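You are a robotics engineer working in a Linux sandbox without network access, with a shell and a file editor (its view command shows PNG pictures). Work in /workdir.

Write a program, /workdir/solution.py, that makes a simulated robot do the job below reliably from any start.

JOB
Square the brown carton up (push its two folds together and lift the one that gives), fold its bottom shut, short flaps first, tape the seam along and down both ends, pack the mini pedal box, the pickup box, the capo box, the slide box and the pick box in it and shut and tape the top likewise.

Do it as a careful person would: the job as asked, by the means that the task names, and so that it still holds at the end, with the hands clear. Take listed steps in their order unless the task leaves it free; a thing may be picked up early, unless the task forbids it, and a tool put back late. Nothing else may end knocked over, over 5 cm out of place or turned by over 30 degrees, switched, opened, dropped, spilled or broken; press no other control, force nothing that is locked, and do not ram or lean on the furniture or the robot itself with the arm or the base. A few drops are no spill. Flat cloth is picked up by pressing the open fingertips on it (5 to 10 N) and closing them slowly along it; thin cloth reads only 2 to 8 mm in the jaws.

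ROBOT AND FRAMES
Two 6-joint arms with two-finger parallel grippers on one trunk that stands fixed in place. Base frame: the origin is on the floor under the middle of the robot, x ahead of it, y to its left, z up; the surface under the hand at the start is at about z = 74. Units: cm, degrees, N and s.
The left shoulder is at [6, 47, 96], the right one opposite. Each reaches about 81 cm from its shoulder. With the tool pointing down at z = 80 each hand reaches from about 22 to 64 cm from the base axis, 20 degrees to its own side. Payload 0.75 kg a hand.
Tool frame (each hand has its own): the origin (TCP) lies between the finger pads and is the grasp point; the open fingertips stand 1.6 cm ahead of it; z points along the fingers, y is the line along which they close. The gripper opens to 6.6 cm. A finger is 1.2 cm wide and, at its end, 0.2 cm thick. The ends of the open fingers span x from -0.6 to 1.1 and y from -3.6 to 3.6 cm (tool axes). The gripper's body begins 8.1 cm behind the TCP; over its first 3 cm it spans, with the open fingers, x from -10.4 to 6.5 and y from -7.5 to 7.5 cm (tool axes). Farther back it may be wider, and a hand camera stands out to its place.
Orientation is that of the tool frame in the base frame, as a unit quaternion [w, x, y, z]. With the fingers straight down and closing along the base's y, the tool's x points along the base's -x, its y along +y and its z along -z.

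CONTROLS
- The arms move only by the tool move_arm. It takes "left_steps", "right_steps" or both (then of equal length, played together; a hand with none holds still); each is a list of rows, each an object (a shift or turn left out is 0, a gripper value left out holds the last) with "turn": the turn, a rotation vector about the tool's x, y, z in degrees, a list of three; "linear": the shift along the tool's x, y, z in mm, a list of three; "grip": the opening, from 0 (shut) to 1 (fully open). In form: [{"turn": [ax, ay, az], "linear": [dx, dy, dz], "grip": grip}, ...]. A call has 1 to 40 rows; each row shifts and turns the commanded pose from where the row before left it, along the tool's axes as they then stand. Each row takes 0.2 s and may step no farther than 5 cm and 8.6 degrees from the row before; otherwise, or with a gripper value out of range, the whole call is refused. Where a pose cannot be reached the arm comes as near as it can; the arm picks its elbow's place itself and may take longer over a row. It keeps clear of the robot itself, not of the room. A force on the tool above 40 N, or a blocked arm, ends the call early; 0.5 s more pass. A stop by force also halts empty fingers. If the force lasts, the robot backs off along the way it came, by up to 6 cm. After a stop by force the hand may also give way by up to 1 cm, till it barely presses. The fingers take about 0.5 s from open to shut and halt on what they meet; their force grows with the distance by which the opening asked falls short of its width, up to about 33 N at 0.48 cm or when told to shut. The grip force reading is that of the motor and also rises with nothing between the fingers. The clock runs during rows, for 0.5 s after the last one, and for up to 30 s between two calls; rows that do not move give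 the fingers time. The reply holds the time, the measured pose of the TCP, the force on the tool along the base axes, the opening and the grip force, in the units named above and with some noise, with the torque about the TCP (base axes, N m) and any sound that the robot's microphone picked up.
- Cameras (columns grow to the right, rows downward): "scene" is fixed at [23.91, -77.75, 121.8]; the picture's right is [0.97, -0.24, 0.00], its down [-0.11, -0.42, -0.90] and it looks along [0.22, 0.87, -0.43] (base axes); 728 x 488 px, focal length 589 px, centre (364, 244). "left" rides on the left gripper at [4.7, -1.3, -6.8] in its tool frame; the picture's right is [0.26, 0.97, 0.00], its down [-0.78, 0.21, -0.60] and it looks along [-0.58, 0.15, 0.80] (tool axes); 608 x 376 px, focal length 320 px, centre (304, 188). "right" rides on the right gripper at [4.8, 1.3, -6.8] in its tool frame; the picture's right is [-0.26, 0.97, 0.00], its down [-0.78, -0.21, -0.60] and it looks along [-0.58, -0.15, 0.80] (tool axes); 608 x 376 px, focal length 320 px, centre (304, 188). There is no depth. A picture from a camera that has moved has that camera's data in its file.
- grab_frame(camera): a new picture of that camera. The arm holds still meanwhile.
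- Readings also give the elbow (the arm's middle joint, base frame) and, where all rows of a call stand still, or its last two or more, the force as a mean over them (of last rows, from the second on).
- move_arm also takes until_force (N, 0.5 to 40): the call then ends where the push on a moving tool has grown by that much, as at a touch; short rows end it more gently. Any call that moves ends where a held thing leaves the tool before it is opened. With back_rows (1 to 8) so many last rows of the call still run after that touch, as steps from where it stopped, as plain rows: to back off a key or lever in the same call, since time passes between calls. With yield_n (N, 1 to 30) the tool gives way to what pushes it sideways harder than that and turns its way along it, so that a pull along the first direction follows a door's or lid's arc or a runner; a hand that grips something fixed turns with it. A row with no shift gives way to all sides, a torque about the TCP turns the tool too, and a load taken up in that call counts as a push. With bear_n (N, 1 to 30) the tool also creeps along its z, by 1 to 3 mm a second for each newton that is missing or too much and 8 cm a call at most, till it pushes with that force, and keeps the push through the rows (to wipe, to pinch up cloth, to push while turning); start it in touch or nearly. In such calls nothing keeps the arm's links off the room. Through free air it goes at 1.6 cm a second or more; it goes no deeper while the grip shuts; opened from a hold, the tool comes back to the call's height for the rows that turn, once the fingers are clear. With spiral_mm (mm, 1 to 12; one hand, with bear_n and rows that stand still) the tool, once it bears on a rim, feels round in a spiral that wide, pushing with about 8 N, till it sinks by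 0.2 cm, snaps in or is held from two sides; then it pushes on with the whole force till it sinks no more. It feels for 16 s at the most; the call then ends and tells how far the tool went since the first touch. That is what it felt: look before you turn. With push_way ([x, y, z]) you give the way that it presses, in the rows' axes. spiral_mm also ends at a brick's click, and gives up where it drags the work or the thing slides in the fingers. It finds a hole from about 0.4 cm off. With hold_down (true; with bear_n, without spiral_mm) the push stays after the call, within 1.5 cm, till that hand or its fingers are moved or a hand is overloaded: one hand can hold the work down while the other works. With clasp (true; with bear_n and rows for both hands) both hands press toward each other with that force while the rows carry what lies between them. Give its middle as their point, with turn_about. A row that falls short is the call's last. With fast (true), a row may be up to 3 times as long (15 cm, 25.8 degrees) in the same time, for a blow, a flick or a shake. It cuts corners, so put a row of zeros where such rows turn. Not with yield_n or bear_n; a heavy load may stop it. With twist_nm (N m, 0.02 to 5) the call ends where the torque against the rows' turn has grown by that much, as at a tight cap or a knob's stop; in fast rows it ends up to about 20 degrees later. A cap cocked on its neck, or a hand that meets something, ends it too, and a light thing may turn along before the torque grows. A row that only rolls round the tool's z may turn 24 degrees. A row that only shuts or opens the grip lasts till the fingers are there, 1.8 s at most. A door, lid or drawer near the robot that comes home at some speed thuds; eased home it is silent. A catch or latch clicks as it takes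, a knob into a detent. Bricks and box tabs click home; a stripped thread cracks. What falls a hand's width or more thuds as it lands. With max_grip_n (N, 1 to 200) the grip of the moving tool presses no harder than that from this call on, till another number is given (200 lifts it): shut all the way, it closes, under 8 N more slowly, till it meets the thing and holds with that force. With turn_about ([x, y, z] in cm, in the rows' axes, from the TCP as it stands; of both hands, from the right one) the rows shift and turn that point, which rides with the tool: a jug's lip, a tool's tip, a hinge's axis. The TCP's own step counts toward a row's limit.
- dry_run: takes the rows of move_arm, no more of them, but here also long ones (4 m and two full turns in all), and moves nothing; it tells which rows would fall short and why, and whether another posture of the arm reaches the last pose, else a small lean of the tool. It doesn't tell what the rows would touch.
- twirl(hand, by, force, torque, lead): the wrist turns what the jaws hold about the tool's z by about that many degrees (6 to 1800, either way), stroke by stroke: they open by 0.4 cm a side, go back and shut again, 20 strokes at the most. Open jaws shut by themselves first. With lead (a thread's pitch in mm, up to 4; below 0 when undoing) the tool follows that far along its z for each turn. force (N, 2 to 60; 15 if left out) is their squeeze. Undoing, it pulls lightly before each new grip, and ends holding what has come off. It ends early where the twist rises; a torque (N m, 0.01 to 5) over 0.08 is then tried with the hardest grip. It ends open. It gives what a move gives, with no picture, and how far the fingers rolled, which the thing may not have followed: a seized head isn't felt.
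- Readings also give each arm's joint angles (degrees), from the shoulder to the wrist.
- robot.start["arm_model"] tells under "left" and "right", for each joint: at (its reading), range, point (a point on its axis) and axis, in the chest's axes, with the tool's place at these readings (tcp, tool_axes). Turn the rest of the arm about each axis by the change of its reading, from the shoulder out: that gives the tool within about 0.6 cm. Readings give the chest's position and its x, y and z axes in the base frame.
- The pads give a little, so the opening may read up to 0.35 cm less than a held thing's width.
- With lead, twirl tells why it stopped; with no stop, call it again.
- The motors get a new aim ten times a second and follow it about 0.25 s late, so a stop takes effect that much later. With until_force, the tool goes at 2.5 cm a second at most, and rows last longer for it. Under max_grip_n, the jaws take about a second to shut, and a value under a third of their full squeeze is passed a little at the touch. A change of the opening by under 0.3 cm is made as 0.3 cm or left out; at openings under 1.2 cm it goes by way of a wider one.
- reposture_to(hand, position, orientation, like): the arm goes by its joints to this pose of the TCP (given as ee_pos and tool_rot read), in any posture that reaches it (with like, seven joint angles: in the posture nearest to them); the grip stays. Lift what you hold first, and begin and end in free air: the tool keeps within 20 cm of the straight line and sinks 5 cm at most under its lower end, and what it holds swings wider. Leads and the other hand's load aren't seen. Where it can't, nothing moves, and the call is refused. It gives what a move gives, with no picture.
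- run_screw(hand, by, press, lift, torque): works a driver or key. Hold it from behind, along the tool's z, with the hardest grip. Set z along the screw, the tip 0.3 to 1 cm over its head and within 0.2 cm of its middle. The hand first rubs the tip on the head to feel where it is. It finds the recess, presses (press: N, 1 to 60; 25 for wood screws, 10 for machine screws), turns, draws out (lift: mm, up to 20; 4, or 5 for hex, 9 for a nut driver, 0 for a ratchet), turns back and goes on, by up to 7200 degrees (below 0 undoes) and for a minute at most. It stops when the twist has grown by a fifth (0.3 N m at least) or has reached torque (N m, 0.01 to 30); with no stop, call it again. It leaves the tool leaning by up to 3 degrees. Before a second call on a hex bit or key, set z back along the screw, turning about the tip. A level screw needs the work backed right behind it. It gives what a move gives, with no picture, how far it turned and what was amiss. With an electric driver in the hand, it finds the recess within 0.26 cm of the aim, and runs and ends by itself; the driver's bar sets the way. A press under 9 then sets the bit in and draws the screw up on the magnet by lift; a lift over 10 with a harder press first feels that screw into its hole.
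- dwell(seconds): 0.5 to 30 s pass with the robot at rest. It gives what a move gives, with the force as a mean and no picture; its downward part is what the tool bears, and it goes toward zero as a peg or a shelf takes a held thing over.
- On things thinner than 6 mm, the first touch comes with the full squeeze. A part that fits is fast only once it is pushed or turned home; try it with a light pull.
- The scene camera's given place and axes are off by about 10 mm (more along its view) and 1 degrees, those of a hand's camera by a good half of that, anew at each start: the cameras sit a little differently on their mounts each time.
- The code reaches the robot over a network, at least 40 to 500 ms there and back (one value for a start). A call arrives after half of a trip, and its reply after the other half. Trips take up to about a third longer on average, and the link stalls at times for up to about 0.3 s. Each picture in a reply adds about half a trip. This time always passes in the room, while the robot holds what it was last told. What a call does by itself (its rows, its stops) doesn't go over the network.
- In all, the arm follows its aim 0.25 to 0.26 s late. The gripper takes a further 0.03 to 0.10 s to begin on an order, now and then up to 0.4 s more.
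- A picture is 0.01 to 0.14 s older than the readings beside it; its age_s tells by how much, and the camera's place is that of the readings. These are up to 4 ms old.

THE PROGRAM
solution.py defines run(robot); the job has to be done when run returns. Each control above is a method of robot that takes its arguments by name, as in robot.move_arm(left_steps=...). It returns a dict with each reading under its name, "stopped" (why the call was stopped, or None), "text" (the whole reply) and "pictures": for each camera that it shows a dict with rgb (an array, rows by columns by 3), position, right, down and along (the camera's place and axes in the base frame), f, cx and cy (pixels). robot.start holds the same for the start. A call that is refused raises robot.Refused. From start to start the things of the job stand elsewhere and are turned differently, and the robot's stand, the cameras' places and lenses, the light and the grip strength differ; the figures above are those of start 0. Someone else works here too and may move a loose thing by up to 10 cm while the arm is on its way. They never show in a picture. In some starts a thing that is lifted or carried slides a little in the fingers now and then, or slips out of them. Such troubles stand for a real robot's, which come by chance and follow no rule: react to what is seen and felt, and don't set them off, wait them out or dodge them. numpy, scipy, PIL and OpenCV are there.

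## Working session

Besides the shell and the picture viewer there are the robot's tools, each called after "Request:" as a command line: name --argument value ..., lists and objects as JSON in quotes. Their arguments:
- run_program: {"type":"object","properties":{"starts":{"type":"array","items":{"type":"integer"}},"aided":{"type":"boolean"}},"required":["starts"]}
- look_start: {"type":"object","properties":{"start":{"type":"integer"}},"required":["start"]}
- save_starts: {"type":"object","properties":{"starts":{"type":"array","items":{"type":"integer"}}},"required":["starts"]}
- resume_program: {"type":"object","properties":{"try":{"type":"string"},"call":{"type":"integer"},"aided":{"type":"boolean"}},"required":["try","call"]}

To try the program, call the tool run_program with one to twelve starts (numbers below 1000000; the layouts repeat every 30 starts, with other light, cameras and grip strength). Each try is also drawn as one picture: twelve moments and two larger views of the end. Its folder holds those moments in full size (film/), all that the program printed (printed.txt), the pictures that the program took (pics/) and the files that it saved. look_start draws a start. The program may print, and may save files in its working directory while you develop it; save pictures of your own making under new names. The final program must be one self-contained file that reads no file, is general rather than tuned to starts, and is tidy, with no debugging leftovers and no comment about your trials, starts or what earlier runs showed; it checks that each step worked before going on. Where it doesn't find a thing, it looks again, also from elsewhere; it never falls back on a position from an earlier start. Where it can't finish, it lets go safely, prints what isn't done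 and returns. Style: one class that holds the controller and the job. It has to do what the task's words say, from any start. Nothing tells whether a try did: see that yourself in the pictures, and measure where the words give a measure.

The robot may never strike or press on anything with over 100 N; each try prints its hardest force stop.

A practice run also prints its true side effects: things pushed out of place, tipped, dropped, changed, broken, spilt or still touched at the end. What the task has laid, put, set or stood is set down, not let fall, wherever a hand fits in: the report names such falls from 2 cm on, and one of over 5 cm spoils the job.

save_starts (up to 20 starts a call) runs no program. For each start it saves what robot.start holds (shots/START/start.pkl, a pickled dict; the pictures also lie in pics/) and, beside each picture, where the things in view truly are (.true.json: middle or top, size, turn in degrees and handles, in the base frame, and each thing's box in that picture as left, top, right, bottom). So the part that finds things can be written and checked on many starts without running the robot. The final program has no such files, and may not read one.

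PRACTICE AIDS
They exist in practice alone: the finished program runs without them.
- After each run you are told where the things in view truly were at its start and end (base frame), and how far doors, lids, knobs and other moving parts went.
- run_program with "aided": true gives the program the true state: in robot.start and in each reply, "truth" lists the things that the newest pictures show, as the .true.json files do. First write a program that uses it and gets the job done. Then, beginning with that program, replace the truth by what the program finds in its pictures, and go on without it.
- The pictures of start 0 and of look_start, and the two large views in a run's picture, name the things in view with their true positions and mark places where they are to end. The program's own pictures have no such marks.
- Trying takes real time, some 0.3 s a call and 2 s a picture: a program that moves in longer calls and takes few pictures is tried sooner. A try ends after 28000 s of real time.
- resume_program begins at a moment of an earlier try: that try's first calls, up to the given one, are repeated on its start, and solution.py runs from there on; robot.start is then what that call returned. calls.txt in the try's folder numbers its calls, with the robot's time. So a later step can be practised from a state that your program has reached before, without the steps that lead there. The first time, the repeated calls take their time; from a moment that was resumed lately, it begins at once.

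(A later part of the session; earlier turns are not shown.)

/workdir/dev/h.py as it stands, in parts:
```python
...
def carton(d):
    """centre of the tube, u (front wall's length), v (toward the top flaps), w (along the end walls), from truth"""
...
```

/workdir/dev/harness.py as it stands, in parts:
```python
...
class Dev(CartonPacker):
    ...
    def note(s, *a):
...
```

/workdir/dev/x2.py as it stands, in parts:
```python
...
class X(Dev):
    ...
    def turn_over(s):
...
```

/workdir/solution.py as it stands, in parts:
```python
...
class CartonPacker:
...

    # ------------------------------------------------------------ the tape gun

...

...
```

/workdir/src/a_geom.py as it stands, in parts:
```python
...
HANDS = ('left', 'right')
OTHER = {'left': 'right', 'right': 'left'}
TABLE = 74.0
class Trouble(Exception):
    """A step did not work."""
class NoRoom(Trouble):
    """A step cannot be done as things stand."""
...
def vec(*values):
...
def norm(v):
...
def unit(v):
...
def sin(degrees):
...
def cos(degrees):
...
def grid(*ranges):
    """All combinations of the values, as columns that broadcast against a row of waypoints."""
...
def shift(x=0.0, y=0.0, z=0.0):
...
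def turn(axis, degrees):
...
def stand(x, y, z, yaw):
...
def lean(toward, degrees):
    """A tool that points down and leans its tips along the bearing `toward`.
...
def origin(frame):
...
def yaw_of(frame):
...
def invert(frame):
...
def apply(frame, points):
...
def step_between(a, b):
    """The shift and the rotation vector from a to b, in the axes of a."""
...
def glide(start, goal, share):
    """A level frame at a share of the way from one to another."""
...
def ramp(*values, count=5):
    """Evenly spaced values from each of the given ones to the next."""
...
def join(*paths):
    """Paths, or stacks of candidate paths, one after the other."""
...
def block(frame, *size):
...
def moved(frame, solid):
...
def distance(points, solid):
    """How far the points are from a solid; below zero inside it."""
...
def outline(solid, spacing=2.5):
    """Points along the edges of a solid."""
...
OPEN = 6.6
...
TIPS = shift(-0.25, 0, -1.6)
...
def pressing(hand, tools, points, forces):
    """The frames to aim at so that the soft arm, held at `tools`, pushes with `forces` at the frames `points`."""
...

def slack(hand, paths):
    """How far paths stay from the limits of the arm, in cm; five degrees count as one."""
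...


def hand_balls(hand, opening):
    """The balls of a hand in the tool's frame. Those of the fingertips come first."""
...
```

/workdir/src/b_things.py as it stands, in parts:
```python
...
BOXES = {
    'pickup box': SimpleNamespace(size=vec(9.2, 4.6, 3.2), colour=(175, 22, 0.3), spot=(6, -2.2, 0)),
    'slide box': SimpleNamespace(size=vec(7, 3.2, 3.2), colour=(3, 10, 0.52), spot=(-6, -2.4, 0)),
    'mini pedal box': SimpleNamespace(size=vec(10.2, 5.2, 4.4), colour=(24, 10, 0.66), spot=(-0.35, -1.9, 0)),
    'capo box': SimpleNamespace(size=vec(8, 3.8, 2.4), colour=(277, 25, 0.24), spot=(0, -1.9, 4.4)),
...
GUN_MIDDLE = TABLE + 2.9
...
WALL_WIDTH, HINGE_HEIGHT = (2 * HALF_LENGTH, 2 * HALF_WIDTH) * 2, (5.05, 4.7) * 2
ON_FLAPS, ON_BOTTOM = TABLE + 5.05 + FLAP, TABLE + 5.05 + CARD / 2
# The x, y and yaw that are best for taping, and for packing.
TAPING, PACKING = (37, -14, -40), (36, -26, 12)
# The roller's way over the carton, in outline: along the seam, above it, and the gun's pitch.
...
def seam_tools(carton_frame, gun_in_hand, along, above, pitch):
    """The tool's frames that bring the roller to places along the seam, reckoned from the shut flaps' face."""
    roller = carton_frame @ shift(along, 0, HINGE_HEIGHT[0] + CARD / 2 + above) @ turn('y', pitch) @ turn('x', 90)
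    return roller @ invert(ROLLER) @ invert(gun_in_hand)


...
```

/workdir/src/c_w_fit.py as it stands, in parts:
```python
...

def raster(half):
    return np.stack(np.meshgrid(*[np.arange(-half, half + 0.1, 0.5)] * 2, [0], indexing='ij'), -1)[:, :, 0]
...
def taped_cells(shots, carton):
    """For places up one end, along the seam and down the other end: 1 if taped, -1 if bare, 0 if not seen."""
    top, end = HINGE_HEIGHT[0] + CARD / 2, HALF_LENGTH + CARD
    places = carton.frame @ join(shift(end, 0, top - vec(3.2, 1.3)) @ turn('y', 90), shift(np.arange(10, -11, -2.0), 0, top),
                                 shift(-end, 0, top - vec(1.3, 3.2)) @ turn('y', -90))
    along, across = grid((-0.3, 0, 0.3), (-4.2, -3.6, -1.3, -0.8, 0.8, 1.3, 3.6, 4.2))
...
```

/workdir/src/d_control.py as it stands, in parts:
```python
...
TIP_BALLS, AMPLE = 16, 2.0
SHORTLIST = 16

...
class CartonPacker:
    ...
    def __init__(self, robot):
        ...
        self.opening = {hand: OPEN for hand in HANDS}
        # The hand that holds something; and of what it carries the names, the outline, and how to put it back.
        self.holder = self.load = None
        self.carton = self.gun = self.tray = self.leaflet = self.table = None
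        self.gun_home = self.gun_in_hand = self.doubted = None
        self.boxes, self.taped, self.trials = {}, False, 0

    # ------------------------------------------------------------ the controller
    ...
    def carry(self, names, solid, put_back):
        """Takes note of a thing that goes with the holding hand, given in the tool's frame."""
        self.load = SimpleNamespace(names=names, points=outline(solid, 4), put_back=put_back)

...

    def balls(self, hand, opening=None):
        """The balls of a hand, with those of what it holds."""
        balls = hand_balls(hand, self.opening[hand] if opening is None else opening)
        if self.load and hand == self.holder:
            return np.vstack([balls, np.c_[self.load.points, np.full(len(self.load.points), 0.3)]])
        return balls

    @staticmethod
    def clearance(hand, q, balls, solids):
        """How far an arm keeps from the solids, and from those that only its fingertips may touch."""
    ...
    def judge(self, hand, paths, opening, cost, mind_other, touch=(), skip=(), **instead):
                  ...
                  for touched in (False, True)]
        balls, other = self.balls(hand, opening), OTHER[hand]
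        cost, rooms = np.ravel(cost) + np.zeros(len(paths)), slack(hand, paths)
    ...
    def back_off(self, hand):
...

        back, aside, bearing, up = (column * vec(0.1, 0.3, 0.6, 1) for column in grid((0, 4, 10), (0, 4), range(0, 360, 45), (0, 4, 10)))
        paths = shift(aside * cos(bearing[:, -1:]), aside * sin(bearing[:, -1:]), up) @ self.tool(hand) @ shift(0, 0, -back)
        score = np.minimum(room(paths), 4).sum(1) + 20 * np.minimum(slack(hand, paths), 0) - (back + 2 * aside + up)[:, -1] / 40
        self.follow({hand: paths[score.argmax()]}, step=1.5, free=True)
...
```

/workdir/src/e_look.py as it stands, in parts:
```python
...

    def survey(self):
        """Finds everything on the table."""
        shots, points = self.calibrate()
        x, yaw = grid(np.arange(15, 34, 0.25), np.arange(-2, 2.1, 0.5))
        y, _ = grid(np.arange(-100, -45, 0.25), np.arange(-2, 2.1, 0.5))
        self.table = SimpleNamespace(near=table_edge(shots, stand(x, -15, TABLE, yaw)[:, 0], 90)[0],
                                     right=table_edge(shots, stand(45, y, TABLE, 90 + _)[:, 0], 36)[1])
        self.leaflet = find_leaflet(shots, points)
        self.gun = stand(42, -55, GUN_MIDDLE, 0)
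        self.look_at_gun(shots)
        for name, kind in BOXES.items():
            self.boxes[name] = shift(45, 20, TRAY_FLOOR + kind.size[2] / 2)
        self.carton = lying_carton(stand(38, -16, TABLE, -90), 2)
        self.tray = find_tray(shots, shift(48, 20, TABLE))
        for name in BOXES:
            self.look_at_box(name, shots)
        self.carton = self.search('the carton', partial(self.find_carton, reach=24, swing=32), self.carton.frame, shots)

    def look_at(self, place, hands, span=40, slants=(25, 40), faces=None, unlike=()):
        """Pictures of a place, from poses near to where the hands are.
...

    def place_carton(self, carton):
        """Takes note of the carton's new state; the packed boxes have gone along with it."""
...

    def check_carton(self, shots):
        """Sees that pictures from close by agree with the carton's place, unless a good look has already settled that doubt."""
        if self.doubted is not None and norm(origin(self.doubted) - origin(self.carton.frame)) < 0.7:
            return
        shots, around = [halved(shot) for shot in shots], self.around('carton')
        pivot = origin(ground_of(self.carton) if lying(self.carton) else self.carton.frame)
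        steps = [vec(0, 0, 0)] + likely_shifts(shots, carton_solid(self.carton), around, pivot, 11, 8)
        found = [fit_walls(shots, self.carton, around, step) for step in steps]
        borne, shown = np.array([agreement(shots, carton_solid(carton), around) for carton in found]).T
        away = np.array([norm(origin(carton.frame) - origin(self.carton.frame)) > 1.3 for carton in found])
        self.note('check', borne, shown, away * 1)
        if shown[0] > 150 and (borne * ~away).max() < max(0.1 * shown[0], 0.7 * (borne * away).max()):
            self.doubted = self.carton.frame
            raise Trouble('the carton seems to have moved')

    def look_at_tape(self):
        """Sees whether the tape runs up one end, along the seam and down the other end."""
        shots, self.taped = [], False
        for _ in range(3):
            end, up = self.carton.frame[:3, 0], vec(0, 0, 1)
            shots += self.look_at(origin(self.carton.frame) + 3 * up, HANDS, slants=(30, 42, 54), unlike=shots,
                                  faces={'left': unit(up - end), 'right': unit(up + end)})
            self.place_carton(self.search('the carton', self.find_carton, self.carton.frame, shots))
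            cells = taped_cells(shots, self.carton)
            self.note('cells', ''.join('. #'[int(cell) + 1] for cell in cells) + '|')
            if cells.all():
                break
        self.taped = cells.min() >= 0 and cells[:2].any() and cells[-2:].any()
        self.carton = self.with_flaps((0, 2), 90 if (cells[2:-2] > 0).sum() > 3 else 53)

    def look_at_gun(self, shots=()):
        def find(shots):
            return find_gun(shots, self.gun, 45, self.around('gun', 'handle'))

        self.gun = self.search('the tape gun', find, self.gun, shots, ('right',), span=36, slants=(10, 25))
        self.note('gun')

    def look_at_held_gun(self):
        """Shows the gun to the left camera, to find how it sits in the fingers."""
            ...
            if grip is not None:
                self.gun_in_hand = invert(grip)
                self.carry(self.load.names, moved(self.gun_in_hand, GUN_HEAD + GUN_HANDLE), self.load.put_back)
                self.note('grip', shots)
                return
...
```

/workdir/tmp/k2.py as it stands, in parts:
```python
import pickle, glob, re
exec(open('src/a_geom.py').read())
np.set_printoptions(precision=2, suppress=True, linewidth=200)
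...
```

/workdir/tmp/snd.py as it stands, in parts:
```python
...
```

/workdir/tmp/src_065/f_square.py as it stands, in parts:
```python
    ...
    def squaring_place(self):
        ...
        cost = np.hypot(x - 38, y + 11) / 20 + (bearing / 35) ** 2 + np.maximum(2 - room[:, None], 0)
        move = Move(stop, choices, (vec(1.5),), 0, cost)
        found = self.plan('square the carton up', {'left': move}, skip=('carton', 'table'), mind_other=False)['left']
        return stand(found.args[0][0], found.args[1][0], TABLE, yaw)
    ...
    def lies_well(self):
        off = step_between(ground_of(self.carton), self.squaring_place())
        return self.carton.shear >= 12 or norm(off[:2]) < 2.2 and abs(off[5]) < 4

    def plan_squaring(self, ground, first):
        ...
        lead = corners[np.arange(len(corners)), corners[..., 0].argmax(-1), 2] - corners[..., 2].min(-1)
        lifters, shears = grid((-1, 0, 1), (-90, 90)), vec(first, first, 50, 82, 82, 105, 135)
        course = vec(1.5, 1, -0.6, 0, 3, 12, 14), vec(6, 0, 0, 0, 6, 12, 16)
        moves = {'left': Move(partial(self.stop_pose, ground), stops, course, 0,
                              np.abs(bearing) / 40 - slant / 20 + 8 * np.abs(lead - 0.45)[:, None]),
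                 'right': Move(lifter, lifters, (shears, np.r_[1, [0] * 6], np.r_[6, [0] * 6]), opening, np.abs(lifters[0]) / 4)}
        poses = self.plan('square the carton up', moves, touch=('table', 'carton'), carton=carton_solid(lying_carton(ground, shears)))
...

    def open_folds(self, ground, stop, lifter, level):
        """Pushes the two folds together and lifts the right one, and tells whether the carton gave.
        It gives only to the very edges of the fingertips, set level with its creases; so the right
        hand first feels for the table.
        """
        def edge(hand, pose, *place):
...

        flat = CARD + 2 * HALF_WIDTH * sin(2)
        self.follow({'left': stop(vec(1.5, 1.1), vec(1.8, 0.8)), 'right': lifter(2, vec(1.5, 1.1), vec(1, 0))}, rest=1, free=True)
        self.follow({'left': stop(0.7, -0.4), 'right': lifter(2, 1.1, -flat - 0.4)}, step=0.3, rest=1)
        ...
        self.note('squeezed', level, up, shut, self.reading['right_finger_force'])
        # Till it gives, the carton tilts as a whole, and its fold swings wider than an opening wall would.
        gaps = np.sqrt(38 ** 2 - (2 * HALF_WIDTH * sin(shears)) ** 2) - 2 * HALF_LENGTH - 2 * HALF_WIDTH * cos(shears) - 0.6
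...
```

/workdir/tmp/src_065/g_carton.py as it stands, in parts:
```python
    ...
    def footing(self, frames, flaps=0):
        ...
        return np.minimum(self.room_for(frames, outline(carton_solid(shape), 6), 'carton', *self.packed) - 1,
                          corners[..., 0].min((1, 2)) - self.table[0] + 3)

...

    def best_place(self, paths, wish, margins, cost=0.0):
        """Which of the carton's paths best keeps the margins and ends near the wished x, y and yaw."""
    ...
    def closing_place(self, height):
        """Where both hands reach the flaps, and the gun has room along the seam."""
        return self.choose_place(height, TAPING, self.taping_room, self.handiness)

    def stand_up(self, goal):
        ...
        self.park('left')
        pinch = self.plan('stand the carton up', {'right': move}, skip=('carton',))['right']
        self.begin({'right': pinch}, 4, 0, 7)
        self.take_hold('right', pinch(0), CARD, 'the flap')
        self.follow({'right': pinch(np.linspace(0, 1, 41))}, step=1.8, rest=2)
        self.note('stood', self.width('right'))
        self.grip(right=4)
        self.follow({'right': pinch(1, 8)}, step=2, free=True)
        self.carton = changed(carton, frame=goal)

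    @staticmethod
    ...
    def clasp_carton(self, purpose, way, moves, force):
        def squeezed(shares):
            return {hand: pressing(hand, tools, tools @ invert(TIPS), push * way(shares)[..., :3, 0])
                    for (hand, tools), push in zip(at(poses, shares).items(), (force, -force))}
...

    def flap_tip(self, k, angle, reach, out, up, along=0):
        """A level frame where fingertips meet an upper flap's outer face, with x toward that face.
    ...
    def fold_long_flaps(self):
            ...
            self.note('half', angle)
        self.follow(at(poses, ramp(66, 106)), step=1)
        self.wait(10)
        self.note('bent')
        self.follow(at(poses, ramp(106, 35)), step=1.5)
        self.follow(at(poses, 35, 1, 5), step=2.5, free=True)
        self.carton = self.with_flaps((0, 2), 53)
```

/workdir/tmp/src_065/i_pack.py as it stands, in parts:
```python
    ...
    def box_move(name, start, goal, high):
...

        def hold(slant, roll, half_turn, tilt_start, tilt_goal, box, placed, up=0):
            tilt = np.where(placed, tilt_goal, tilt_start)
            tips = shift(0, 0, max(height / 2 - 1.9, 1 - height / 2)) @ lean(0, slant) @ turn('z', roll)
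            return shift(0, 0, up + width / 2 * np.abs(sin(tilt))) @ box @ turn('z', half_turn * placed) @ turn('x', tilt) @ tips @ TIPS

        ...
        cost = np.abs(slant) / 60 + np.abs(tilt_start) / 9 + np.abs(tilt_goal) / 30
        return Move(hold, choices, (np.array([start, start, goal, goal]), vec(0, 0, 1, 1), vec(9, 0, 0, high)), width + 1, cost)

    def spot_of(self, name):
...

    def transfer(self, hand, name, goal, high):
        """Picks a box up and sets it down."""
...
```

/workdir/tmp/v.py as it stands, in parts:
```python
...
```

```bash
cd /workdir && for s in 50:63:69 48:61:67 56:61:67 38:61:67 33:61:67 52:72:78 44:55:61; do IFS=: read a b c <<< "$s"; echo "== $a"; python3 tmp/snd.py 065_start$a $b $c | cut -c1-120; done; python3 tmp/v.py 2 1 runs/065_start42/film/03_105s.png runs/065_start42/film/05_185s.png
```

```text
== 50
63 move {'r': 15, 'l': 15} 113.4 [40.0, -32.9, 92.3] [-10, -6, 0] [] 
64 move {'r': 11} 116.3 [40.2, -32.7, 92.3] [-7, -5, 14] [] 
66 move {'l': 11} 119.4 [40.2, -32.6, 92.3] [-4, -4, 12] [] 
67 move {'r': 25} 125.1 [40.1, -18.1, 88.0] [-10, -15, 22] [] 
68 dwel {} 135.8 [40.1, -17.9, 88.0] [-3, -6, 11] [] 
69 move {'r': 13} 139.1 [39.8, -30.1, 88.8] [8, 4, 1] [] 
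== 48
61 move {'l': 15, 'r': 15} 132.5 [33.3, -39.8, 91.9] [-1, -4, 4] [] 
62 move {'r': 11} 135.6 [33.7, -39.5, 92.0] [-2, -4, 14] [] 
64 move {'l': 11} 139.4 [33.7, -39.5, 92.0] [1, -4, 15] [] 
65 move {'r': 25} 145.4 [35.3, -24.9, 87.6] [-12, -15, 27] [] 
66 dwel {} 156.3 [35.2, -24.9, 87.6] [-4, -6, 12] [] 
67 move {'r': 13} 159.9 [33.4, -37.5, 88.9] [8, 3, 1] [] 
== 56
61 move {'r': 15, 'l': 15} 106.5 [41.2, -22.7, 92.8] [-10, -6, 6] [] 
62 move {'r': 11} 109.3 [41.2, -22.4, 92.9] [-9, -8, 13] [] 
64 move {'l': 11} 112.4 [41.2, -22.3, 92.9] [-8, -7, 13] [] 
65 move {'r': 25} 118.0 [40.5, -7.7, 88.6] [-11, -17, 18] [] 
66 dwel {} 128.6 [40.5, -7.6, 88.6] [-3, -5, 11] [] 
67 move {'r': 13} 131.9 [40.6, -19.6, 88.7] [11, 8, 0] [] 
== 38
61 move {'l': 15, 'r': 15} 106.5 [37.8, -21.9, 92.6] [-9, -8, 0] [] 
62 move {'r': 11} 109.4 [37.9, -21.4, 92.7] [-6, -6, 12] [] 
64 move {'l': 11} 112.4 [37.9, -21.4, 92.7] [-5, -4, 12] [] 
65 move {'r': 25} 118.0 [38.5, -6.6, 88.4] [-9, -16, 19] [] 
66 dwel {} 128.6 [38.5, -6.6, 88.4] [-2, -6, 12] [] 
67 move {'r': 13} 131.9 [37.6, -18.9, 88.5] [8, 8, 1] [] 
== 33
61 move {'l': 15, 'r': 15} 118.1 [39.9, -21.5, 92.6] [-7, -7, 2] [] 
62 move {'r': 11} 121.0 [40.0, -21.1, 92.6] [-5, -6, 11] [] 
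64 move {'l': 11} 124.2 [40.0, -21.1, 92.6] [-4, -5, 11] [] 
65 move {'r': 25} 129.9 [41.5, -6.2, 88.4] [-10, -14, 19] [] 
66 dwel {} 140.7 [41.5, -6.2, 88.5] [-3, -7, 12] [] 
67 move {'r': 13} 144.0 [40.0, -18.5, 88.5] [9, 9, 1] [] 
== 52
72 move {'l': 15, 'r': 15} 129.4 [37.5, -34.5, 92.7] [-7, -6, 6] [] 
73 move {'r': 11} 132.2 [37.6, -34.2, 92.7] [-5, -5, 14] [] 
75 move {'l': 11} 135.1 [37.6, -34.2, 92.7] [-3, -4, 13] [] 
76 move {'r': 25} 140.7 [38.9, -19.5, 88.5] [-13, -15, 24] [] 
77 dwel {} 151.3 [38.9, -19.5, 88.5] [-3, -5, 12] [] 
78 move {'r': 13} 154.6 [37.4, -31.7, 89.3] [11, 4, 1] [] 
== 44
55 move {'l': 15, 'r': 15} 111.7 [38.8, -22.6, 92.2] [-9, -8, 1] [] 
56 move {'r': 11} 114.8 [38.9, -22.2, 92.3] [-8, -6, 11] [] 
58 move {'l': 11} 118.3 [39.0, -22.2, 92.3] [-5, -7, 12] [] 
59 move {'r': 25} 124.2 [39.3, -7.2, 88.2] [-10, -15, 18] [] 
60 dwel {} 135.0 [39.3, -7.1, 88.2] [-1, -5, 12] [] 
61 move {'r': 13} 138.5 [38.8, -19.6, 88.2] [11, 9, 1] [] 
```

View /workdir/tmp/s.png

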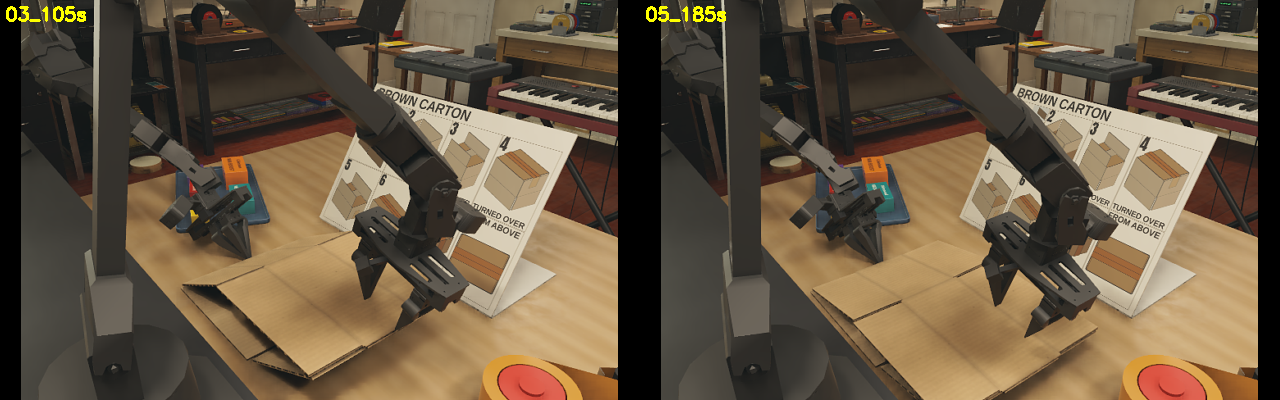

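```bash
cd /workdir && python3 - <<'EOF'
import re
def sub(path, old, new, count=1):
    s = open(path).read()
    assert s.count(old) >= 1, (path, old)
    open(path, 'w').write(s.replace(old, new, count) if count else s.replace(old, new))

# ---- control
p = 'src/d_control.py'
sub(p, """        # The hand that holds something; and of what it carries the names, the outline, and how to put it back.""",
       """        # The hand that holds something; and of what it carries the names, the shape, and how to put it back.""")
sub(p, """        self.gun_home = self.gun_in_hand = self.doubted = None
        self.boxes, self.taped, self.trials = {}, False, 0
""", """        self.gun_home = self.gun_in_hand = self.doubted = None
        self.boxes, self.taped, self.squeezes, self.passes = {}, set(), 0, 0
""")
sub(p, "SimpleNamespace(names=names, points=outline(solid, 4), put_back=put_back)", "SimpleNamespace(names=names, solid=solid, points=outline(solid, 4), put_back=put_back)")
sub(p, '''    def balls(self, hand, opening=None):
        """The balls of a hand, with those of what it holds."""
        balls = hand_balls(hand, self.opening[hand] if opening is None else opening)
        if self.load and hand == self.holder:
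''', '''    def balls(self, hand, opening=None, skip=()):
        """The balls of a hand, with those of what it carries."""
        balls = hand_balls(hand, self.opening[hand] if opening is None else opening)
        if self.load and hand == self.holder and self.load.names[0] not in skip:
''')
sub(p, "balls, other = self.balls(hand, opening), OTHER[hand]", "balls, other = self.balls(hand, opening, skip), OTHER[hand]")
sub(p, """        back, aside, bearing, up = (column * vec(0.1, 0.3, 0.6, 1) for column in grid((0, 4, 10), (0, 4), range(0, 360, 45), (0, 4, 10)))
        paths = shift(aside * cos(bearing[:, -1:]), aside * sin(bearing[:, -1:]), up) @ self.tool(hand) @ shift(0, 0, -back)
""", """        self.aim[hand] = self.joints(hand)
        self.command[hand] = self.command_for(hand, self.aim[hand], self.drive[hand])
        back, aside, bearing, up = grid((0, 4, 10), (0, 4), range(0, 360, 45), (0, 4, 10))
        back, aside, up = (length * vec(0.1, 0.3, 0.6, 1) for length in (back, aside, up))
        paths = shift(aside * cos(bearing), aside * sin(bearing), up) @ self.tool(hand) @ shift(0, 0, -back)
""")

# ---- look
p = 'src/e_look.py'
s = open(p).read()
a, b = s.index("    def survey(self):"), s.index("    def look_at(self")
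s = s[:a] + '''    def survey(self):
        """Finds everything on the table, searching outward from the middle of the area where it may be."""
        shots, points = self.calibrate()
        away, yaw = grid(np.arange(0, 1, 0.005), np.arange(-2, 2.1, 0.5))
        self.table = SimpleNamespace(near=table_edge(shots, stand(15 + 20 * away, -15, TABLE, yaw)[:, 0], 90)[0],
                                     right=table_edge(shots, stand(45, 55 * away - 100, TABLE, 90 + yaw)[:, 0], 36)[1])
        self.leaflet = find_leaflet(shots, points)
        self.carton = lying_carton(stand(38, -16, TABLE, -90), 2)
        self.carton = self.search('the carton', partial(self.find_carton, reach=24, swing=32), self.carton.frame, shots)
        self.gun = stand(42, -55, GUN_MIDDLE, 0)
        self.look_at_gun(shots)
        middle = shift(46, 20, TABLE)
        with suppress(Trouble):
            self.tray = self.search('the tray', partial(find_tray, guess=middle), middle, shots, ('left',))
        for name, kind in BOXES.items():
            self.boxes[name] = middle @ shift(0, 0, TRAY_FLOOR - TABLE + kind.size[2] / 2)
            self.look_at_box(name, shots)

''' + s[b:]
a, b = s.index("    def check_carton(self"), s.index("    def look_at_gun(self")
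s = s[:a] + '''    def check_carton(self, shots):
        """Sees that pictures from close by agree with the carton's place, unless a good look has just settled that doubt."""
        doubted, self.doubted = self.doubted, None
        if doubted is not None and norm(origin(doubted) - origin(self.carton.frame)) < 0.7:
            return
        shots = [halved(shot) for shot in shots]
        around = self.around('carton') + (moved(self.tool(self.holder), self.load.solid) if self.load else [])
        pivot = origin(ground_of(self.carton) if lying(self.carton) else self.carton.frame)
        steps = [vec(0, 0, 0)] + likely_shifts(shots, carton_solid(self.carton), around, pivot, 11, 8)
        found = [fit_walls(shots, self.carton, around, step) for step in steps]
        borne, shown = np.array([agreement(shots, carton_solid(carton), around) for carton in found]).T
        away = np.array([norm(origin(carton.frame) - origin(self.carton.frame)) > 1.3 for carton in found])
        self.note('check', borne, shown, away * 1)
        if shown[0] > 150 and (borne * ~away).max() < max(0.1 * shown[0], 0.7 * (borne * away).max()):
            self.doubted = self.carton.frame
            raise Trouble('the carton seems to have moved')

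    def look_at_tape(self, end):
        """Sees whether the tape runs up one end, along the seam and down the other end.

        Glare can hide the tape; so each further pass of the gun excuses one place that still looks bare.
        """
        shots = []
        for _ in range(3):
            along, up = self.carton.frame[:3, 0], vec(0, 0, 1)
            shots += self.look_at(origin(self.carton.frame) + 3 * up, HANDS, slants=(30, 42, 54), unlike=shots,
                                  faces={'left': unit(up - along), 'right': unit(up + along)})
            self.place_carton(self.search('the carton', self.find_carton, self.carton.frame, shots))
            cells = taped_cells(shots, self.carton)
            self.note('cells', ''.join('. #'[int(cell) + 1] for cell in cells) + '|')
            if cells.min() > 0:
                break
        self.carton = self.with_flaps((0, 2), 90 if (cells[2:-2] > 0).sum() > 3 else 53)
        if (cells < 0).sum() < self.passes:
            self.taped.add(end)
            self.passes = 0

''' + s[b:]
s = s.replace('''                self.gun_in_hand = invert(grip)
                self.carry(self.load.names, moved(self.gun_in_hand, GUN_HEAD + GUN_HANDLE), self.load.put_back)
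''', '''                self.carry_gun(invert(grip))
''')
s += '''
    def check_box(self, name, shots):
        """Finds a box exactly in pictures from close by, or sees at least that its colour is where it should be."""
        frame = self.find_box(shots, name, 0)
        self.note('close', name, frame)
        if frame is not None:
            self.boxes[name] = frame
        elif not shows_colour(shots, BOXES[name].colour, moved(self.boxes[name], box_solid(name))[0]):
            raise Trouble(f'the {name} seems to have moved')
'''
open(p, 'w').write(s)

p = 'src/c_w_fit.py'
sub(p, '''def raster(half):''', '''def shows_colour(shots, colour, part):
    """Whether the pictures have a colour on most of what they show of a block's top."""
    frame, half = part
    points = apply(frame, np.hstack(grid(np.linspace(-0.9, 0.9, 15), (-0.6, 0, 0.6), (1,))) * half)
    shown = np.any([looked_up(shot.free, project(shot, points)) for shot in shots], 0)
    return colour_share(shots, [colour], points).sum() >= 0.7 * shown.sum()


def raster(half):''')

# ---- squaring
p = 'src/f_square.py'
sub(p, "move = Move(stop, choices, (vec(1.5),), 0, cost)", "move = Move(stop, choices, (vec(2),), 0, cost)")
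sub(p, "return self.carton.shear >= 12 or norm", "return self.carton.shear >= AJAR or norm")
sub(p, """        lifters, shears = grid((-1, 0, 1), (-90, 90)), vec(first, first, 50, 82, 82, 105, 135)
        course = vec(1.5, 1, -0.6, 0, 3, 12, 14), vec(6, 0, 0, 0, 6, 12, 16)
""", """        lifters, shears = grid((-1, 0, 1), (-90, 90)), vec(first, first, 50, 83, 93, 93, 105, 135)
        course = vec(1.5, 1, -0.6, 0, 2, 5, 12, 14), vec(6, 0, 0, 0, 0, 6, 12, 16)
""")
sub(p, "(shears, np.r_[1, [0] * 6], np.r_[6, [0] * 6])", "(shears, np.r_[1, [0] * 7], np.r_[6, [0] * 7])")
s = open(p).read()
s = s.replace("def open_folds(self, ground, stop, lifter, level):", "def open_folds(self, ground, stop, lifter):")
s = s.replace('''        hand first feels for the table.
''', '''        hand first feels for the table, and each further squeeze is made at another height.
''')
s = s.replace('''        flat = CARD + 2 * HALF_WIDTH * sin(2)
''', '''        flat, level = CARD + 2 * HALF_WIDTH * sin(2), (-0.05, -0.25, 0.1)[self.squeezes % 3]
        self.squeezes += 1
''')
a = s.index("        # Till it gives, the carton tilts")
s = s[:a] + '''        # Till it gives, the carton tilts as a whole, and so the squeeze grows on the way up.
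        self.follow({'right': lifter(shears, ramp(-0.6, -0.1, count=8), up)}, step=0.8, rest=1)
        for gap in np.arange(-0.5, -2.6, -0.5):
            self.follow({'right': lifter(29, gap, up)}, step=0.3, rest=1)
            push = self.reading['right_finger_force']
            self.note('squeezed', gap, span(), push)
            gave = span() < shut - 0.65 - push / 30
            if gave and push > 0.8:
                return True
            if gave or push > 10:
                break
        if not gave:
            self.follow({'right': lifter(shears[::-1], ramp(0.6, 0, 1, count=4), up)}, step=1.5)
        return False

    def raise_walls(self):
        """Opens the carton, and carries its right fold so far over that the walls stay upright."""
        def carry_fold(*shears, **options):
            self.follow({'right': lifter(ramp(*shears, count=12), 0, -0.4)}, bear_n=8, hold_down=True, **options)

        ground, first = ground_of(self.carton), self.carton.shear
        stop, lifter = self.plan_squaring(ground, first)
        if first >= AJAR:
            self.follow({'left': stop(vec(1.5, 1, -0.4), vec(1.5, -0.3, -0.3)), 'right': lifter(first, vec(1.5, 1, -0.5), -0.6)})
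        elif self.open_folds(ground, stop, lifter):
            first = 33
        else:
            raise Trouble('the folds did not give')
        self.follow({'left': stop(-0.2, -0.3), 'right': lifter(ramp(first, 83, count=14), 0, -0.4)})
        carry_fold(83, 83)
        self.note('upright', self.reading['right_finger_force'])
        # The carton may slide till its walls are past the vertical, so the stop leaves by stages.
        self.follow({'left': stop(2, 0)})
        carry_fold(83, 93)
        self.follow({'left': stop(vec(3, 5, 12, 14), vec(1, 6, 12, 16))}, step=2.5, free=True)
        self.note('left gone')
        if self.behind('right') > 2:
            raise Trouble('the fold has slipped from the finger')
        carry_fold(93, 137)
        self.note('over')
        self.wait(10)
        self.follow({'right': lifter(ramp(137, 84, count=12), 0, -0.4)}, step=1.5, bear_n=6)
        self.note('back')
        self.follow({'right': lifter(84, vec(0.8, 2, 3), vec(0.5, 2, 8))}, step=2, free=True)
        self.carton = lying_carton(ground, 82)

    def square_up(self):
        if self.lies_well():
            self.raise_walls()
        else:
            self.make_room()
            self.slide_carton(self.squaring_place())
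'''
open(p, 'w').write(s)
sub('src/b_things.py', "# The x, y and yaw that are best for taping, and for packing.\nTAPING, PACKING = (37, -14, -40), (36, -26, 12)",
    "# From this shear on, the walls no longer lie locked on each other.\nAJAR = 8\n# The x, y and yaw that are best for taping, for tipping over and for packing.\nTAPING, TIPPING, PACKING = (37, -14, -40), (36, -15, -90), (36, -26, 12)")

# ---- carton
p = 'src/g_carton.py'
sub(p, "self.table[0]", "self.table.near")
sub(p, '''        return self.choose_place(height, TAPING, self.taping_room, self.handiness)
''', '''        return self.choose_place(height, TAPING, self.taping_room, self.handiness, self.homing_room)
''')
sub(p, '''    def best_place(self''', '''    def homing_room(self, frames):
        """The room that the packed carton, at each of these places, leaves for putting the gun back."""
        if not self.packed:
            return np.full(len(frames), AMPLE)
        points = apply(self.gun_home, outline(GUN_HEAD + GUN_HANDLE))
        return distance(apply(invert(frames[:, -1]), points), [block(np.eye(4), 23, 17, 30)]).min(-1) - 1

    def best_place(self''')
sub(p, '''        self.follow(at(poses, ramp(66, 106)), step=1)
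        self.wait(10)
        self.note('bent')
        self.follow(at(poses, ramp(106, 35)), step=1.5)
''', '''        self.follow({hand: join(poses[hand](ramp(66, 88)), pressed(hand, tools, vec(0, 0, -13))) for hand, tools in at(poses, 92).items()}, step=1)
        self.wait(10)
        self.note('bent')
        self.follow(at(poses, ramp(88, 35)), step=1.5)
''')
sub(p, "pressing(hand, tools, tools @ invert(TIPS), push * way(shares)[..., :3, 0])", "pressed(hand, tools, push * way(shares)[..., :3, 0])")
sub('src/a_geom.py', '''def slack(hand, paths):''', '''def pressed(hand, tools, forces):
    """The same for a push with the fingertips."""
    return pressing(hand, tools, tools @ invert(TIPS), forces)


def slack(hand, paths):''')
sub(p, '''        self.take_hold('right', pinch(0), CARD, 'the flap')
        self.follow({'right': pinch(np.linspace(0, 1, 41))}, step=1.8, rest=2)
        self.note('stood', self.width('right'))
        self.grip(right=4)
        self.follow({'right': pinch(1, 8)}, step=2, free=True)
        self.carton = changed(carton, frame=goal)
''', '''        self.take_hold('right', pinch(0), CARD, 'the flap')
        self.carton = changed(carton, frame=goal)
        self.follow({'right': pinch(np.linspace(0, 1, 41))}, step=1.8, rest=2)
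        self.note('stood', self.width('right'))
        self.grip(right=4)
        self.follow({'right': pinch(1, 8)}, step=2, free=True)
''')
sub(p, '''    def flap_tip(self''', '''    def turn_over(self):
        """Does what is next to bring the taped end down: lining the carton up, tipping it, or standing it up."""
        if lying(self.carton):
            self.stand_up(self.packing_place())
        else:
            try:
                self.tip_over()
            except NoRoom:
                self.shunt_carton(TIPPING, lambda paths: 3 - np.abs(yaw_of(paths[:, -1]) - TIPPING[2]) / 4)

    def flap_tip(self''')
s = open(p).read()
i = s.index("    # ------------------------------------------------------------ the tape gun") if "the tape gun" in s else None
print(i)
EOF
cat > src/h_tape.py <<'EOF'

    # ------------------------------------------------------------ the tape gun

    def grasp_handle(self, take):
        self.travel({'right': take(0, 8)[0]}, {'right': 5.4}, rest=1)
        if not shows_colour([self.picture('right')], RED, moved(self.gun, GUN_HANDLE)[0]):
            raise Trouble('the tape gun seems to have moved')
        if self.gun_home is None:
            self.gun_home = self.gun
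        self.take_hold('right', take(0), 2.15, 'the handle')

    def drag_gun(self, goal):
        """Takes the gun by its handle and draws it over the table."""
        self.look_at_gun()
        start = self.gun

        def take(slant, skew, roll, share, back=0):
            return glide(start, goal, share) @ gun_grip(slant, skew) @ turn('z', roll) @ shift(0, 0, -back)

        _, skew, _ = choices = grid((0, 10), (-10, 0, 10), (0, 180))
        move = Move(take, choices, (vec(0, 0, 1, 1), vec(8, 0, 0, 8)), 5.4, np.abs(skew) / 8)
        take = self.plan('move the tape gun', {'right': move}, skip=('gun', 'handle'), touch=('table',))['right']
        self.grasp_handle(take)
        self.follow({'right': take(ramp(0, 1))}, rest=1)
        self.grip(right=5.4)
        self.gun = goal
        self.follow({'right': take(1, 8)}, step=2.5, free=True)

    def plan_tilt(self, gun, grip, purpose):
        """The right hand's way to the gun's handle, and on with it till the gun hangs against the hand in this grip."""
        def take(slant, skew, share, back=0, up=0):
            skewed = gun @ gun_grip(0, skew) @ invert(gun_grip(0))
            tilted = skewed @ shift(15.2, 0, -2.9) @ turn('y', 40 * share) @ shift(-15.2, 0, 2.9)
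            return shift(0, 0, up) @ tilted @ grip @ turn('y', (slant - GUN_DROOP) * (1 - share)) @ shift(0, 0, -back)

        slant, skew = choices = grid((0, 8, 16, 24), range(-15, 16, 5))
        course = vec(0, 0, 0.5, 1, 1), vec(8, 0, 0, 0, 0), vec(0, 0, 0, 0, 8)
        move = Move(take, choices, course, 5.4, np.abs(skew) / 12 - slant / 60)
        return self.plan(purpose, {'right': move}, skip=('gun', 'handle'), touch=('table',))['right']

    def lift_gun(self):
        """Raises the handle in a light grip, so that the gun turns against the hand; then grips hard and lifts it."""
        self.look_at_gun()
        try:
            take = self.plan_tilt(self.gun, gun_grip(GUN_DROOP), 'take the tape gun')
        except NoRoom:
            self.drag_gun(self.gun_aside())
            take = self.plan_tilt(self.gun, gun_grip(GUN_DROOP), 'take the tape gun')
        self.grasp_handle(take)
        self.carry_gun(invert(gun_grip(GUN_DROOP)))
        try:
            self.follow({'right': take(ramp(0, 1.05, count=8))}, step=1.5, rest=2, max_grip_n=12)
        finally:
            self.follow({'right': self.aimed('right')}, rest=4, max_grip_n=200)
        self.follow({'right': take(1, 0, 8)}, step=1.5, rest=1, free=True)

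    def carry_gun(self, gun_in_hand):
        self.gun_in_hand = gun_in_hand
        self.carry(('gun', 'handle'), moved(gun_in_hand, GUN_HEAD + GUN_HANDLE), partial(self.lay_gun_down, self.gun))

    def lay_gun_down(self, goal):
        """Sets the gun's head on the table, and lowers the handle, which turns in the fingers."""
        take = self.plan_tilt(goal, invert(self.gun_in_hand), 'lay the tape gun down')
        self.travel({'right': take(1, 0, 8)[0]})
        self.gun = goal
        self.follow({'right': take(ramp(1, 0, count=8))}, step=1, rest=2)
        self.note('laid')
        self.grip(right=5.4)
        self.follow({'right': take(0, 8)}, step=2, free=True)

    def gun_aside(self):
        """A place for the gun that leaves room for packing."""
        x, y, _ = origin(self.gun)
        return stand(np.clip(x, 38, 48), min(y, max(-63, self.table.right + 9)), GUN_MIDDLE, np.clip(yaw_of(self.gun), -15, 15))

    def gun_is_home(self):
        off = step_between(self.gun_home, self.gun)
        return norm(off[:2]) < 3 and abs(off[5]) < 22

    def gun_tools(self, *course):
        return seam_tools(self.carton.frame, self.gun_in_hand, *course)

    def plan_holds(self):
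        """The left hand's ways to hold the long flaps shut ahead of the gun, and later the carton beside it."""
        def hold(along, aside, bearing, slant, roll, up, back=0):
            tips = self.carton.frame @ shift(along, aside, TOP + up)
            return tips @ lean(bearing, slant) @ shift(0, 0, -back) @ turn('z', roll) @ TIPS

        def roll_along(*course):
            return Move(lambda _, *course: self.gun_tools(*course)[None], grid((0,)), course, 2.2)

        along, _, bearing, _, _ = choices = grid((-7, -5, -3), (0,), (-30, -15, 0, 15), (25, 35, 45, 55), (0, 180))
        first = {'left': Move(hold, choices, (vec(8, 4, 0, 0, 0, 7), vec(0, 0, 0, 0, 0, 8)), OPEN, np.abs(along + 3) / 8 + np.abs(bearing) / 40),
                 'right': roll_along(vec(20, 20, 14.5, 14.5, 5, 5), vec(0, 0, -5, 3, 3, 3), vec(100, 100, 100, 100, 92, 92))}
        along, *_ = choices = grid((-7, -4, 0, 4), (6.5,), range(-135, -29, 15), (35, 45, 55, 62), (0, 180))
        second = {'left': Move(hold, choices, (vec(4, 0, 0, 0, 0, 0), vec(6, 0, 0, 0, 0, 0)), 4, np.abs(along) / 8),
                  'right': roll_along(vec(5, 5, -4, -12.5, -15, -17.5), vec(3, 3, 3, 3.5, -4.5, 0), vec(92, 92, 65, 35, 30, 65))}
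        shut = carton_solid(changed(self.carton, upper=[90] * 4))
        return [self.plan('hold the carton for taping', moves, touch=('carton',), skip=('platform',), carton=shut)['left']
                for moves in (first, second)]

    def roll(self, *points, step=0.8):
        """Takes the roller through points: along the seam, above it, the gun's pitch, and the pushes backward and down."""
        along, above, pitch, back, down = [ramp(*values, count=3) for values in zip(*points)]
        tools, forces = self.gun_tools(along, above, pitch), origin(turn('z', yaw_of(self.carton.frame)) @ shift(-back, 0, -down))
        self.follow({'right': pressing('right', tools, tools @ self.gun_in_hand @ ROLLER, forces)}, step=step, swing=4)
        self.note('roll', points[-1])

    def roll_over(self, normal, *points):
        """Rolls from point to point on a face whose normal is the carton's x (0) or z (2).

        Wherever the roller halts, the gun's place in the hand is corrected by where it feels the face to be.
        """
        first = self.gun_in_hand
        for last, point in zip(points[:1] + points, points):
            for _ in range(3):
                self.roll(last, point)
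                to_carton = invert(self.carton.frame) @ self.tool('right')
                miss = (vec(point[0], 0, TOP + point[1]) - origin(to_carton @ self.gun_in_hand @ ROLLER)) * np.eye(3)[normal]
                self.carry_gun(invert(to_carton) @ shift(*miss) @ to_carton @ self.gun_in_hand)
                self.note('felt', miss[normal])
                if norm(origin(self.gun_in_hand) - origin(first)) > 3.5:
                    self.carry_gun(first)
                    raise Trouble('the roller does not meet the carton where it should')
                if norm(miss) < 0.35:
                    break
                last = point

    def tape_seam(self):
        """Tapes up one end, along the seam and down the other end, while the left hand holds the carton."""
        hold, brace = self.plan_holds()
        corner, end, top = HALF_LENGTH + CARD, HALF_LENGTH + CARD + ROLLER_RADIUS, ROLLER_RADIUS
        self.travel({'left': hold(8)[0], 'right': self.gun_tools(20, 0, 100)}, {'left': OPEN}, rest=1)
        self.check_carton([self.picture('left')])
        self.follow({'left': hold(vec(5, 1))}, step=0.8)
        self.follow({'left': pressed('left', hold(0.5), vec(0, 0, -15))}, step=0.7, rest=1, openings={'left': 4.5})
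        self.note('held')
        self.roll((end + 3, -5.5, 102, 0, 0), (end + 0.5, -5.5, 102, 0, 0), step=1.5)
        self.roll_over(0, (end, -5.5, 102, 7, 0), (end, -2.5, 102, 7, -2))
        self.roll((end, -2.5, 102, 7, -2), (end, 0, 102, 7, -2), (end - 0.3, top + 0.8, 102, 6, 0), (corner - 0.4, top + 0.8, 102, 0, 0))
        self.roll_over(2, (corner - 0.4, top, 102, 0, 7), (8, top, 97, 2, 7), (5, top, 92, 2, 7))
        self.carton = changed(self.carton, upper=[90] * 4)
        self.follow({'left': hold(vec(2, 7), vec(0, 8))}, step=1.5, free=True)
        self.travel({'left': brace(4, 6)[0]}, {'left': 4})
        self.follow({'left': join(brace(vec(3, 0.6)), pressed('left', brace(0.4), vec(0, 0, -12)))}, step=1, rest=1)
        self.roll_over(2, (5, top, 92, 2, 7), (0.5, top, 78, 2, 7), (-4, top, 65, 2, 7), (-9, top, 41, 1, 7))
        self.roll((-9, top, 41, 1, 7), (-corner, top, 36, 2, 7), (-end - 0.9, top - 0.4, 34, 1, 2), (-end - 0.9, -0.7, 33, 0, 0))
        self.roll_over(0, (-end, -0.7, 33, -7, 0), (-end, -3, 31, -7, 2), (-end, -5.5, 30, -7, 2))
        self.passes += 1
        # Rocking the gun forward draws the tape over the blade.
        self.roll((-end, -5.5, 30, -7, 2), (-end - 0.5, -5.5, 48, -3, 0), (-end - 4, -5.5, 62, 0, 0))
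        self.roll((-end - 4, -5.5, 62, 0, 0), (-end - 6, -2, 65, 0, 0), (-end - 6, 6, 65, 0, 0), step=1.2)
        self.follow({'left': brace(vec(2, 4), vec(0, 6))}, step=2, free=True)

    def tape(self):
        self.lift_gun()
        self.look_at_held_gun()
        self.tape_seam()
        try:
            self.lay_gun_down(self.gun_home if self.packed else self.gun_aside())
        except NoRoom:
            self.load.put_back()
EOF
python3 - <<'EOF'
def sub(path, old, new, count=1):
    s = open(path).read()
    assert s.count(old) >= 1, (path, old)
    open(path, 'w').write(s.replace(old, new))
import os; os.chdir('/workdir')
sub('src/b_things.py', "ON_FLAPS, ON_BOTTOM = TABLE + 5.05 + FLAP, TABLE + 5.05 + CARD / 2", "TOP = HINGE_HEIGHT[0] + CARD / 2\nON_FLAPS, ON_BOTTOM = TABLE + HINGE_HEIGHT[0] + FLAP, TABLE + TOP")
sub('src/b_things.py', "shift(along, 0, HINGE_HEIGHT[0] + CARD / 2 + above)", "shift(along, 0, TOP + above)")
sub('src/c_w_fit.py', """    top, end = HINGE_HEIGHT[0] + CARD / 2, HALF_LENGTH + CARD
    places = carton.frame @ join(shift(end, 0, top - vec(3.2, 1.3)) @ turn('y', 90), shift(np.arange(10, -11, -2.0), 0, top),
                                 shift(-end, 0, top - vec(1.3, 3.2)) @ turn('y', -90))""", """    end = HALF_LENGTH + CARD
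    places = carton.frame @ join(shift(end, 0, TOP - vec(3.2, 1.3)) @ turn('y', 90), shift(np.arange(10, -11, -2.0), 0, TOP),
                                 shift(-end, 0, TOP - vec(1.3, 3.2)) @ turn('y', -90))""")
p = 'src/i_pack.py'
s = open(p).read()
s = s.replace("self.table[0]", "self.table.near")
a, b = s.index("    def place_carton"), s.index("    @staticmethod\n    def box_move")
s = s[:a] + s[b:]
s = s.replace('''        def hold(slant, roll, half_turn, tilt_start, tilt_goal, box, placed, up=0):
            tilt = np.where(placed, tilt_goal, tilt_start)
            tips = shift(0, 0, max(height / 2 - 1.9, 1 - height / 2)) @ lean(0, slant) @ turn('z', roll)
''', '''        def hold(slant, roll, half_turn, tilt_start, tilt_goal, box, placed, up=0, back=0):
            tilt = np.where(placed, tilt_goal, tilt_start)
            tips = shift(0, 0, max(height / 2 - 1.9, 1 - height / 2)) @ lean(0, slant) @ turn('z', roll) @ shift(back / 2, 0, -back)
''')
s = s.replace('''        return Move(hold, choices, (np.array([start, start, goal, goal]), vec(0, 0, 1, 1), vec(9, 0, 0, high)), width + 1, cost)
''', '''        course = np.array([start] * 3 + [goal] * 2), vec(0, 0, 0, 1, 1), vec(4, 0, 9, high, 0), vec(6, 0, 0, 0, 0)
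        return Move(hold, choices, course, width + 1, cost)
''')
a = s.index("    def transfer(self")
s = s[:a] + '''    def box_options(self, name):
        return {'skip': (name, *self.packed), 'touch': ('table', 'tray', 'carton'), 'mind_other': False}

    def transfer(self, hand, name, goal, high):
        """Picks a box up and sets it down."""
        def set_down(place, placed, above):
            self.travel({hand: hold(place, placed, above)[0]}, rest=1)
            if placed and hand == 'right':
                self.check_carton([self.picture(hand)])
            self.boxes[name] = place
            self.follow({hand: hold(place, placed, vec(above / 2 + 1, 2))}, step=2)
            self.follow({hand: hold(place, placed, 0)}, step=0.7, rest=1)
            self.note('down', name)
            self.grip(**{hand: width + 0.7})
            self.follow({hand: hold(place, placed, vec(2, above))}, step=1.5, free=True)

        width, move = BOXES[name].size[1], self.box_move(name, self.boxes[name], goal, high)
        hold = self.plan(f'move the {name}', {hand: move}, **self.box_options(name))[hand]
        self.park(OTHER[hand])
        self.travel({hand: hold(self.boxes[name], 0, 4, 6)[0]}, {hand: min(width + 2.4, OPEN)}, rest=1)
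        self.check_box(name, [self.picture(hand)])
        start = self.boxes[name]
        self.take_hold(hand, hold(start, 0, vec(5, 0)), width - 0.1, f'the {name}')
        self.carry((name,), moved(invert(hold(start, 0)[0]) @ start, box_solid(name)), partial(set_down, start, 0, 9))
        self.follow({hand: hold(start, 0, 9)}, step=2, free=True)
        set_down(goal, 1, high)

    def staging_spot(self, name):
        """Where the left hand is to put a box, so that the right one can take it."""
        places, room = self.staging_room(self.carton.frame)
        x, y, _ = places[np.argmax(room)]
        ranked = []
        for spot in stand(x, y, TABLE + BOXES[name].size[2] / 2, np.arange(0, 180, 30)):
            bring = self.weigh({'left': self.box_move(name, self.boxes[name], spot, 7)}, **self.box_options(name))
            pack = self.weigh({'right': self.box_move(name, spot, self.spot_of(name), 17)}, **self.box_options(name))
            if min(bring.room, pack.room) >= 0.1:
                ranked.append((bring.score + pack.score + worth(self.room_for(spot[None], outline(box_solid(name)), name)), spot))
        if not ranked:
            raise NoRoom(f'there is no place for the {name} to change hands')
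        return max(ranked, key=lambda entry: entry[0])[1]

    def pack(self, name):
        """Does what is next to get a box packed: making way for the hand, bringing the box near, or setting it in."""
        if self.carton.upper[0] < -28:
            with suppress(NoRoom):
                return self.transfer('right', name, self.spot_of(name), 17)
            with suppress(NoRoom):
                return self.transfer('left', name, self.staging_spot(name), 7)
        self.work_flap(self.packing_place(), -85, -40, 15)
        return self.look_at_carton()
'''
open(p, 'w').write(s)
EOF
rm src/y_steps.py
cat > src/y_job.py <<'EOF'

    # ------------------------------------------------------------ the job

    def withdraw(self):
        """Puts back or lets go what a hand holds, and takes both hands clear."""
        for hand in reversed(HANDS):
            with suppress(Trouble):
                if hand == self.holder and not self.load:
                    self.grip(**{hand: min(self.width(hand) + 2.5, OPEN)})
                self.back_off(hand)
        with suppress(Trouble):
            if self.load:
                self.load.put_back()
        with suppress(Trouble):
            self.park(*HANDS)

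    def within_reach(self, action):
        """Works on the carton's upper end; where there is no room for that, moves the carton instead."""
        try:
            action()
        except NoRoom:
            self.withdraw()
            self.shunt_carton(TAPING, self.taping_room, self.handiness)

    def sealing(self, end):
        return [(f'fold the short {end} flaps', lambda: min(self.carton.upper[1::2]) > 74,
                 partial(self.within_reach, self.fold_short_flaps), self.look_at_carton),
                (f'fold the long {end} flaps', lambda: min(self.carton.upper[::2]) > 42,
                 partial(self.within_reach, self.fold_long_flaps), self.look_at_carton),
                (f'tape the {end}', lambda: end in self.taped, partial(self.within_reach, self.tape), partial(self.look_at_tape, end))]

    def steps(self):
        """For each step of the job: its aim, whether that is reached, what to do for it, and how to see the outcome."""
        return [('square the carton up', lambda: self.carton.shear > 72, self.square_up, self.look_at_carton),
                ('stand the carton up', lambda: not lying(self.carton),
                 lambda: self.stand_up(self.closing_place(ON_FLAPS)), self.look_at_carton),
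                *self.sealing('bottom'),
                ('turn the carton over', lambda: self.carton.lower[0] == 90 and not lying(self.carton), self.turn_over, self.look_at_carton),
                *[(f'pack the {name}', lambda name=name: name in self.packed, partial(self.pack, name), partial(self.look_at_box, name))
                  for name in BOXES],
                ('raise the long flap again', lambda: self.carton.upper[0] > -12,
                 lambda: self.work_flap(self.closing_place(ON_BOTTOM), 46, 0, 3), self.look_at_carton),
                *self.sealing('top'),
                ('put the tape gun back', self.gun_is_home, lambda: self.drag_gun(self.gun_home), self.look_at_gun)]

    def attempt(self, aim, reached, action, look):
        """Acts and looks in turn, till the aim is reached."""
        for _ in range(TRIES):
            if reached():
                return
            looks = [look]
            try:
                action()
            except Trouble as trouble:
                print(f'While trying to {aim}: {trouble}.')
                self.withdraw()
                looks = dict.fromkeys([self.look_at_carton, look])
            for each in looks:
                each()
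        if not reached():
            raise Trouble(f'{TRIES} tries to {aim} were in vain')

    def do_job(self):
        steps = self.steps()
        try:
            self.survey()
            while steps:
                self.attempt(*steps[0])
                steps.pop(0)
            print('The carton is packed and taped shut.')
        except Trouble as trouble:
            print(f'Giving up, as {trouble}. Not done:', '; '.join(step[0] for step in steps))
        self.withdraw()
EOF
sed -i 's/^SHORTLIST = 16$/# How many candidate moves of each hand are paired up, and how often a step of the job is tried.\nSHORTLIST, TRIES = 16, 9/' src/d_control.py
cat > src/z_run.py <<'EOF'


def run(robot):
    CartonPacker(robot).do_job()
EOF
grep -n "self.levels\|self.trials\|table\[0\]\|load\[" src/*.py
```

```text
None
```

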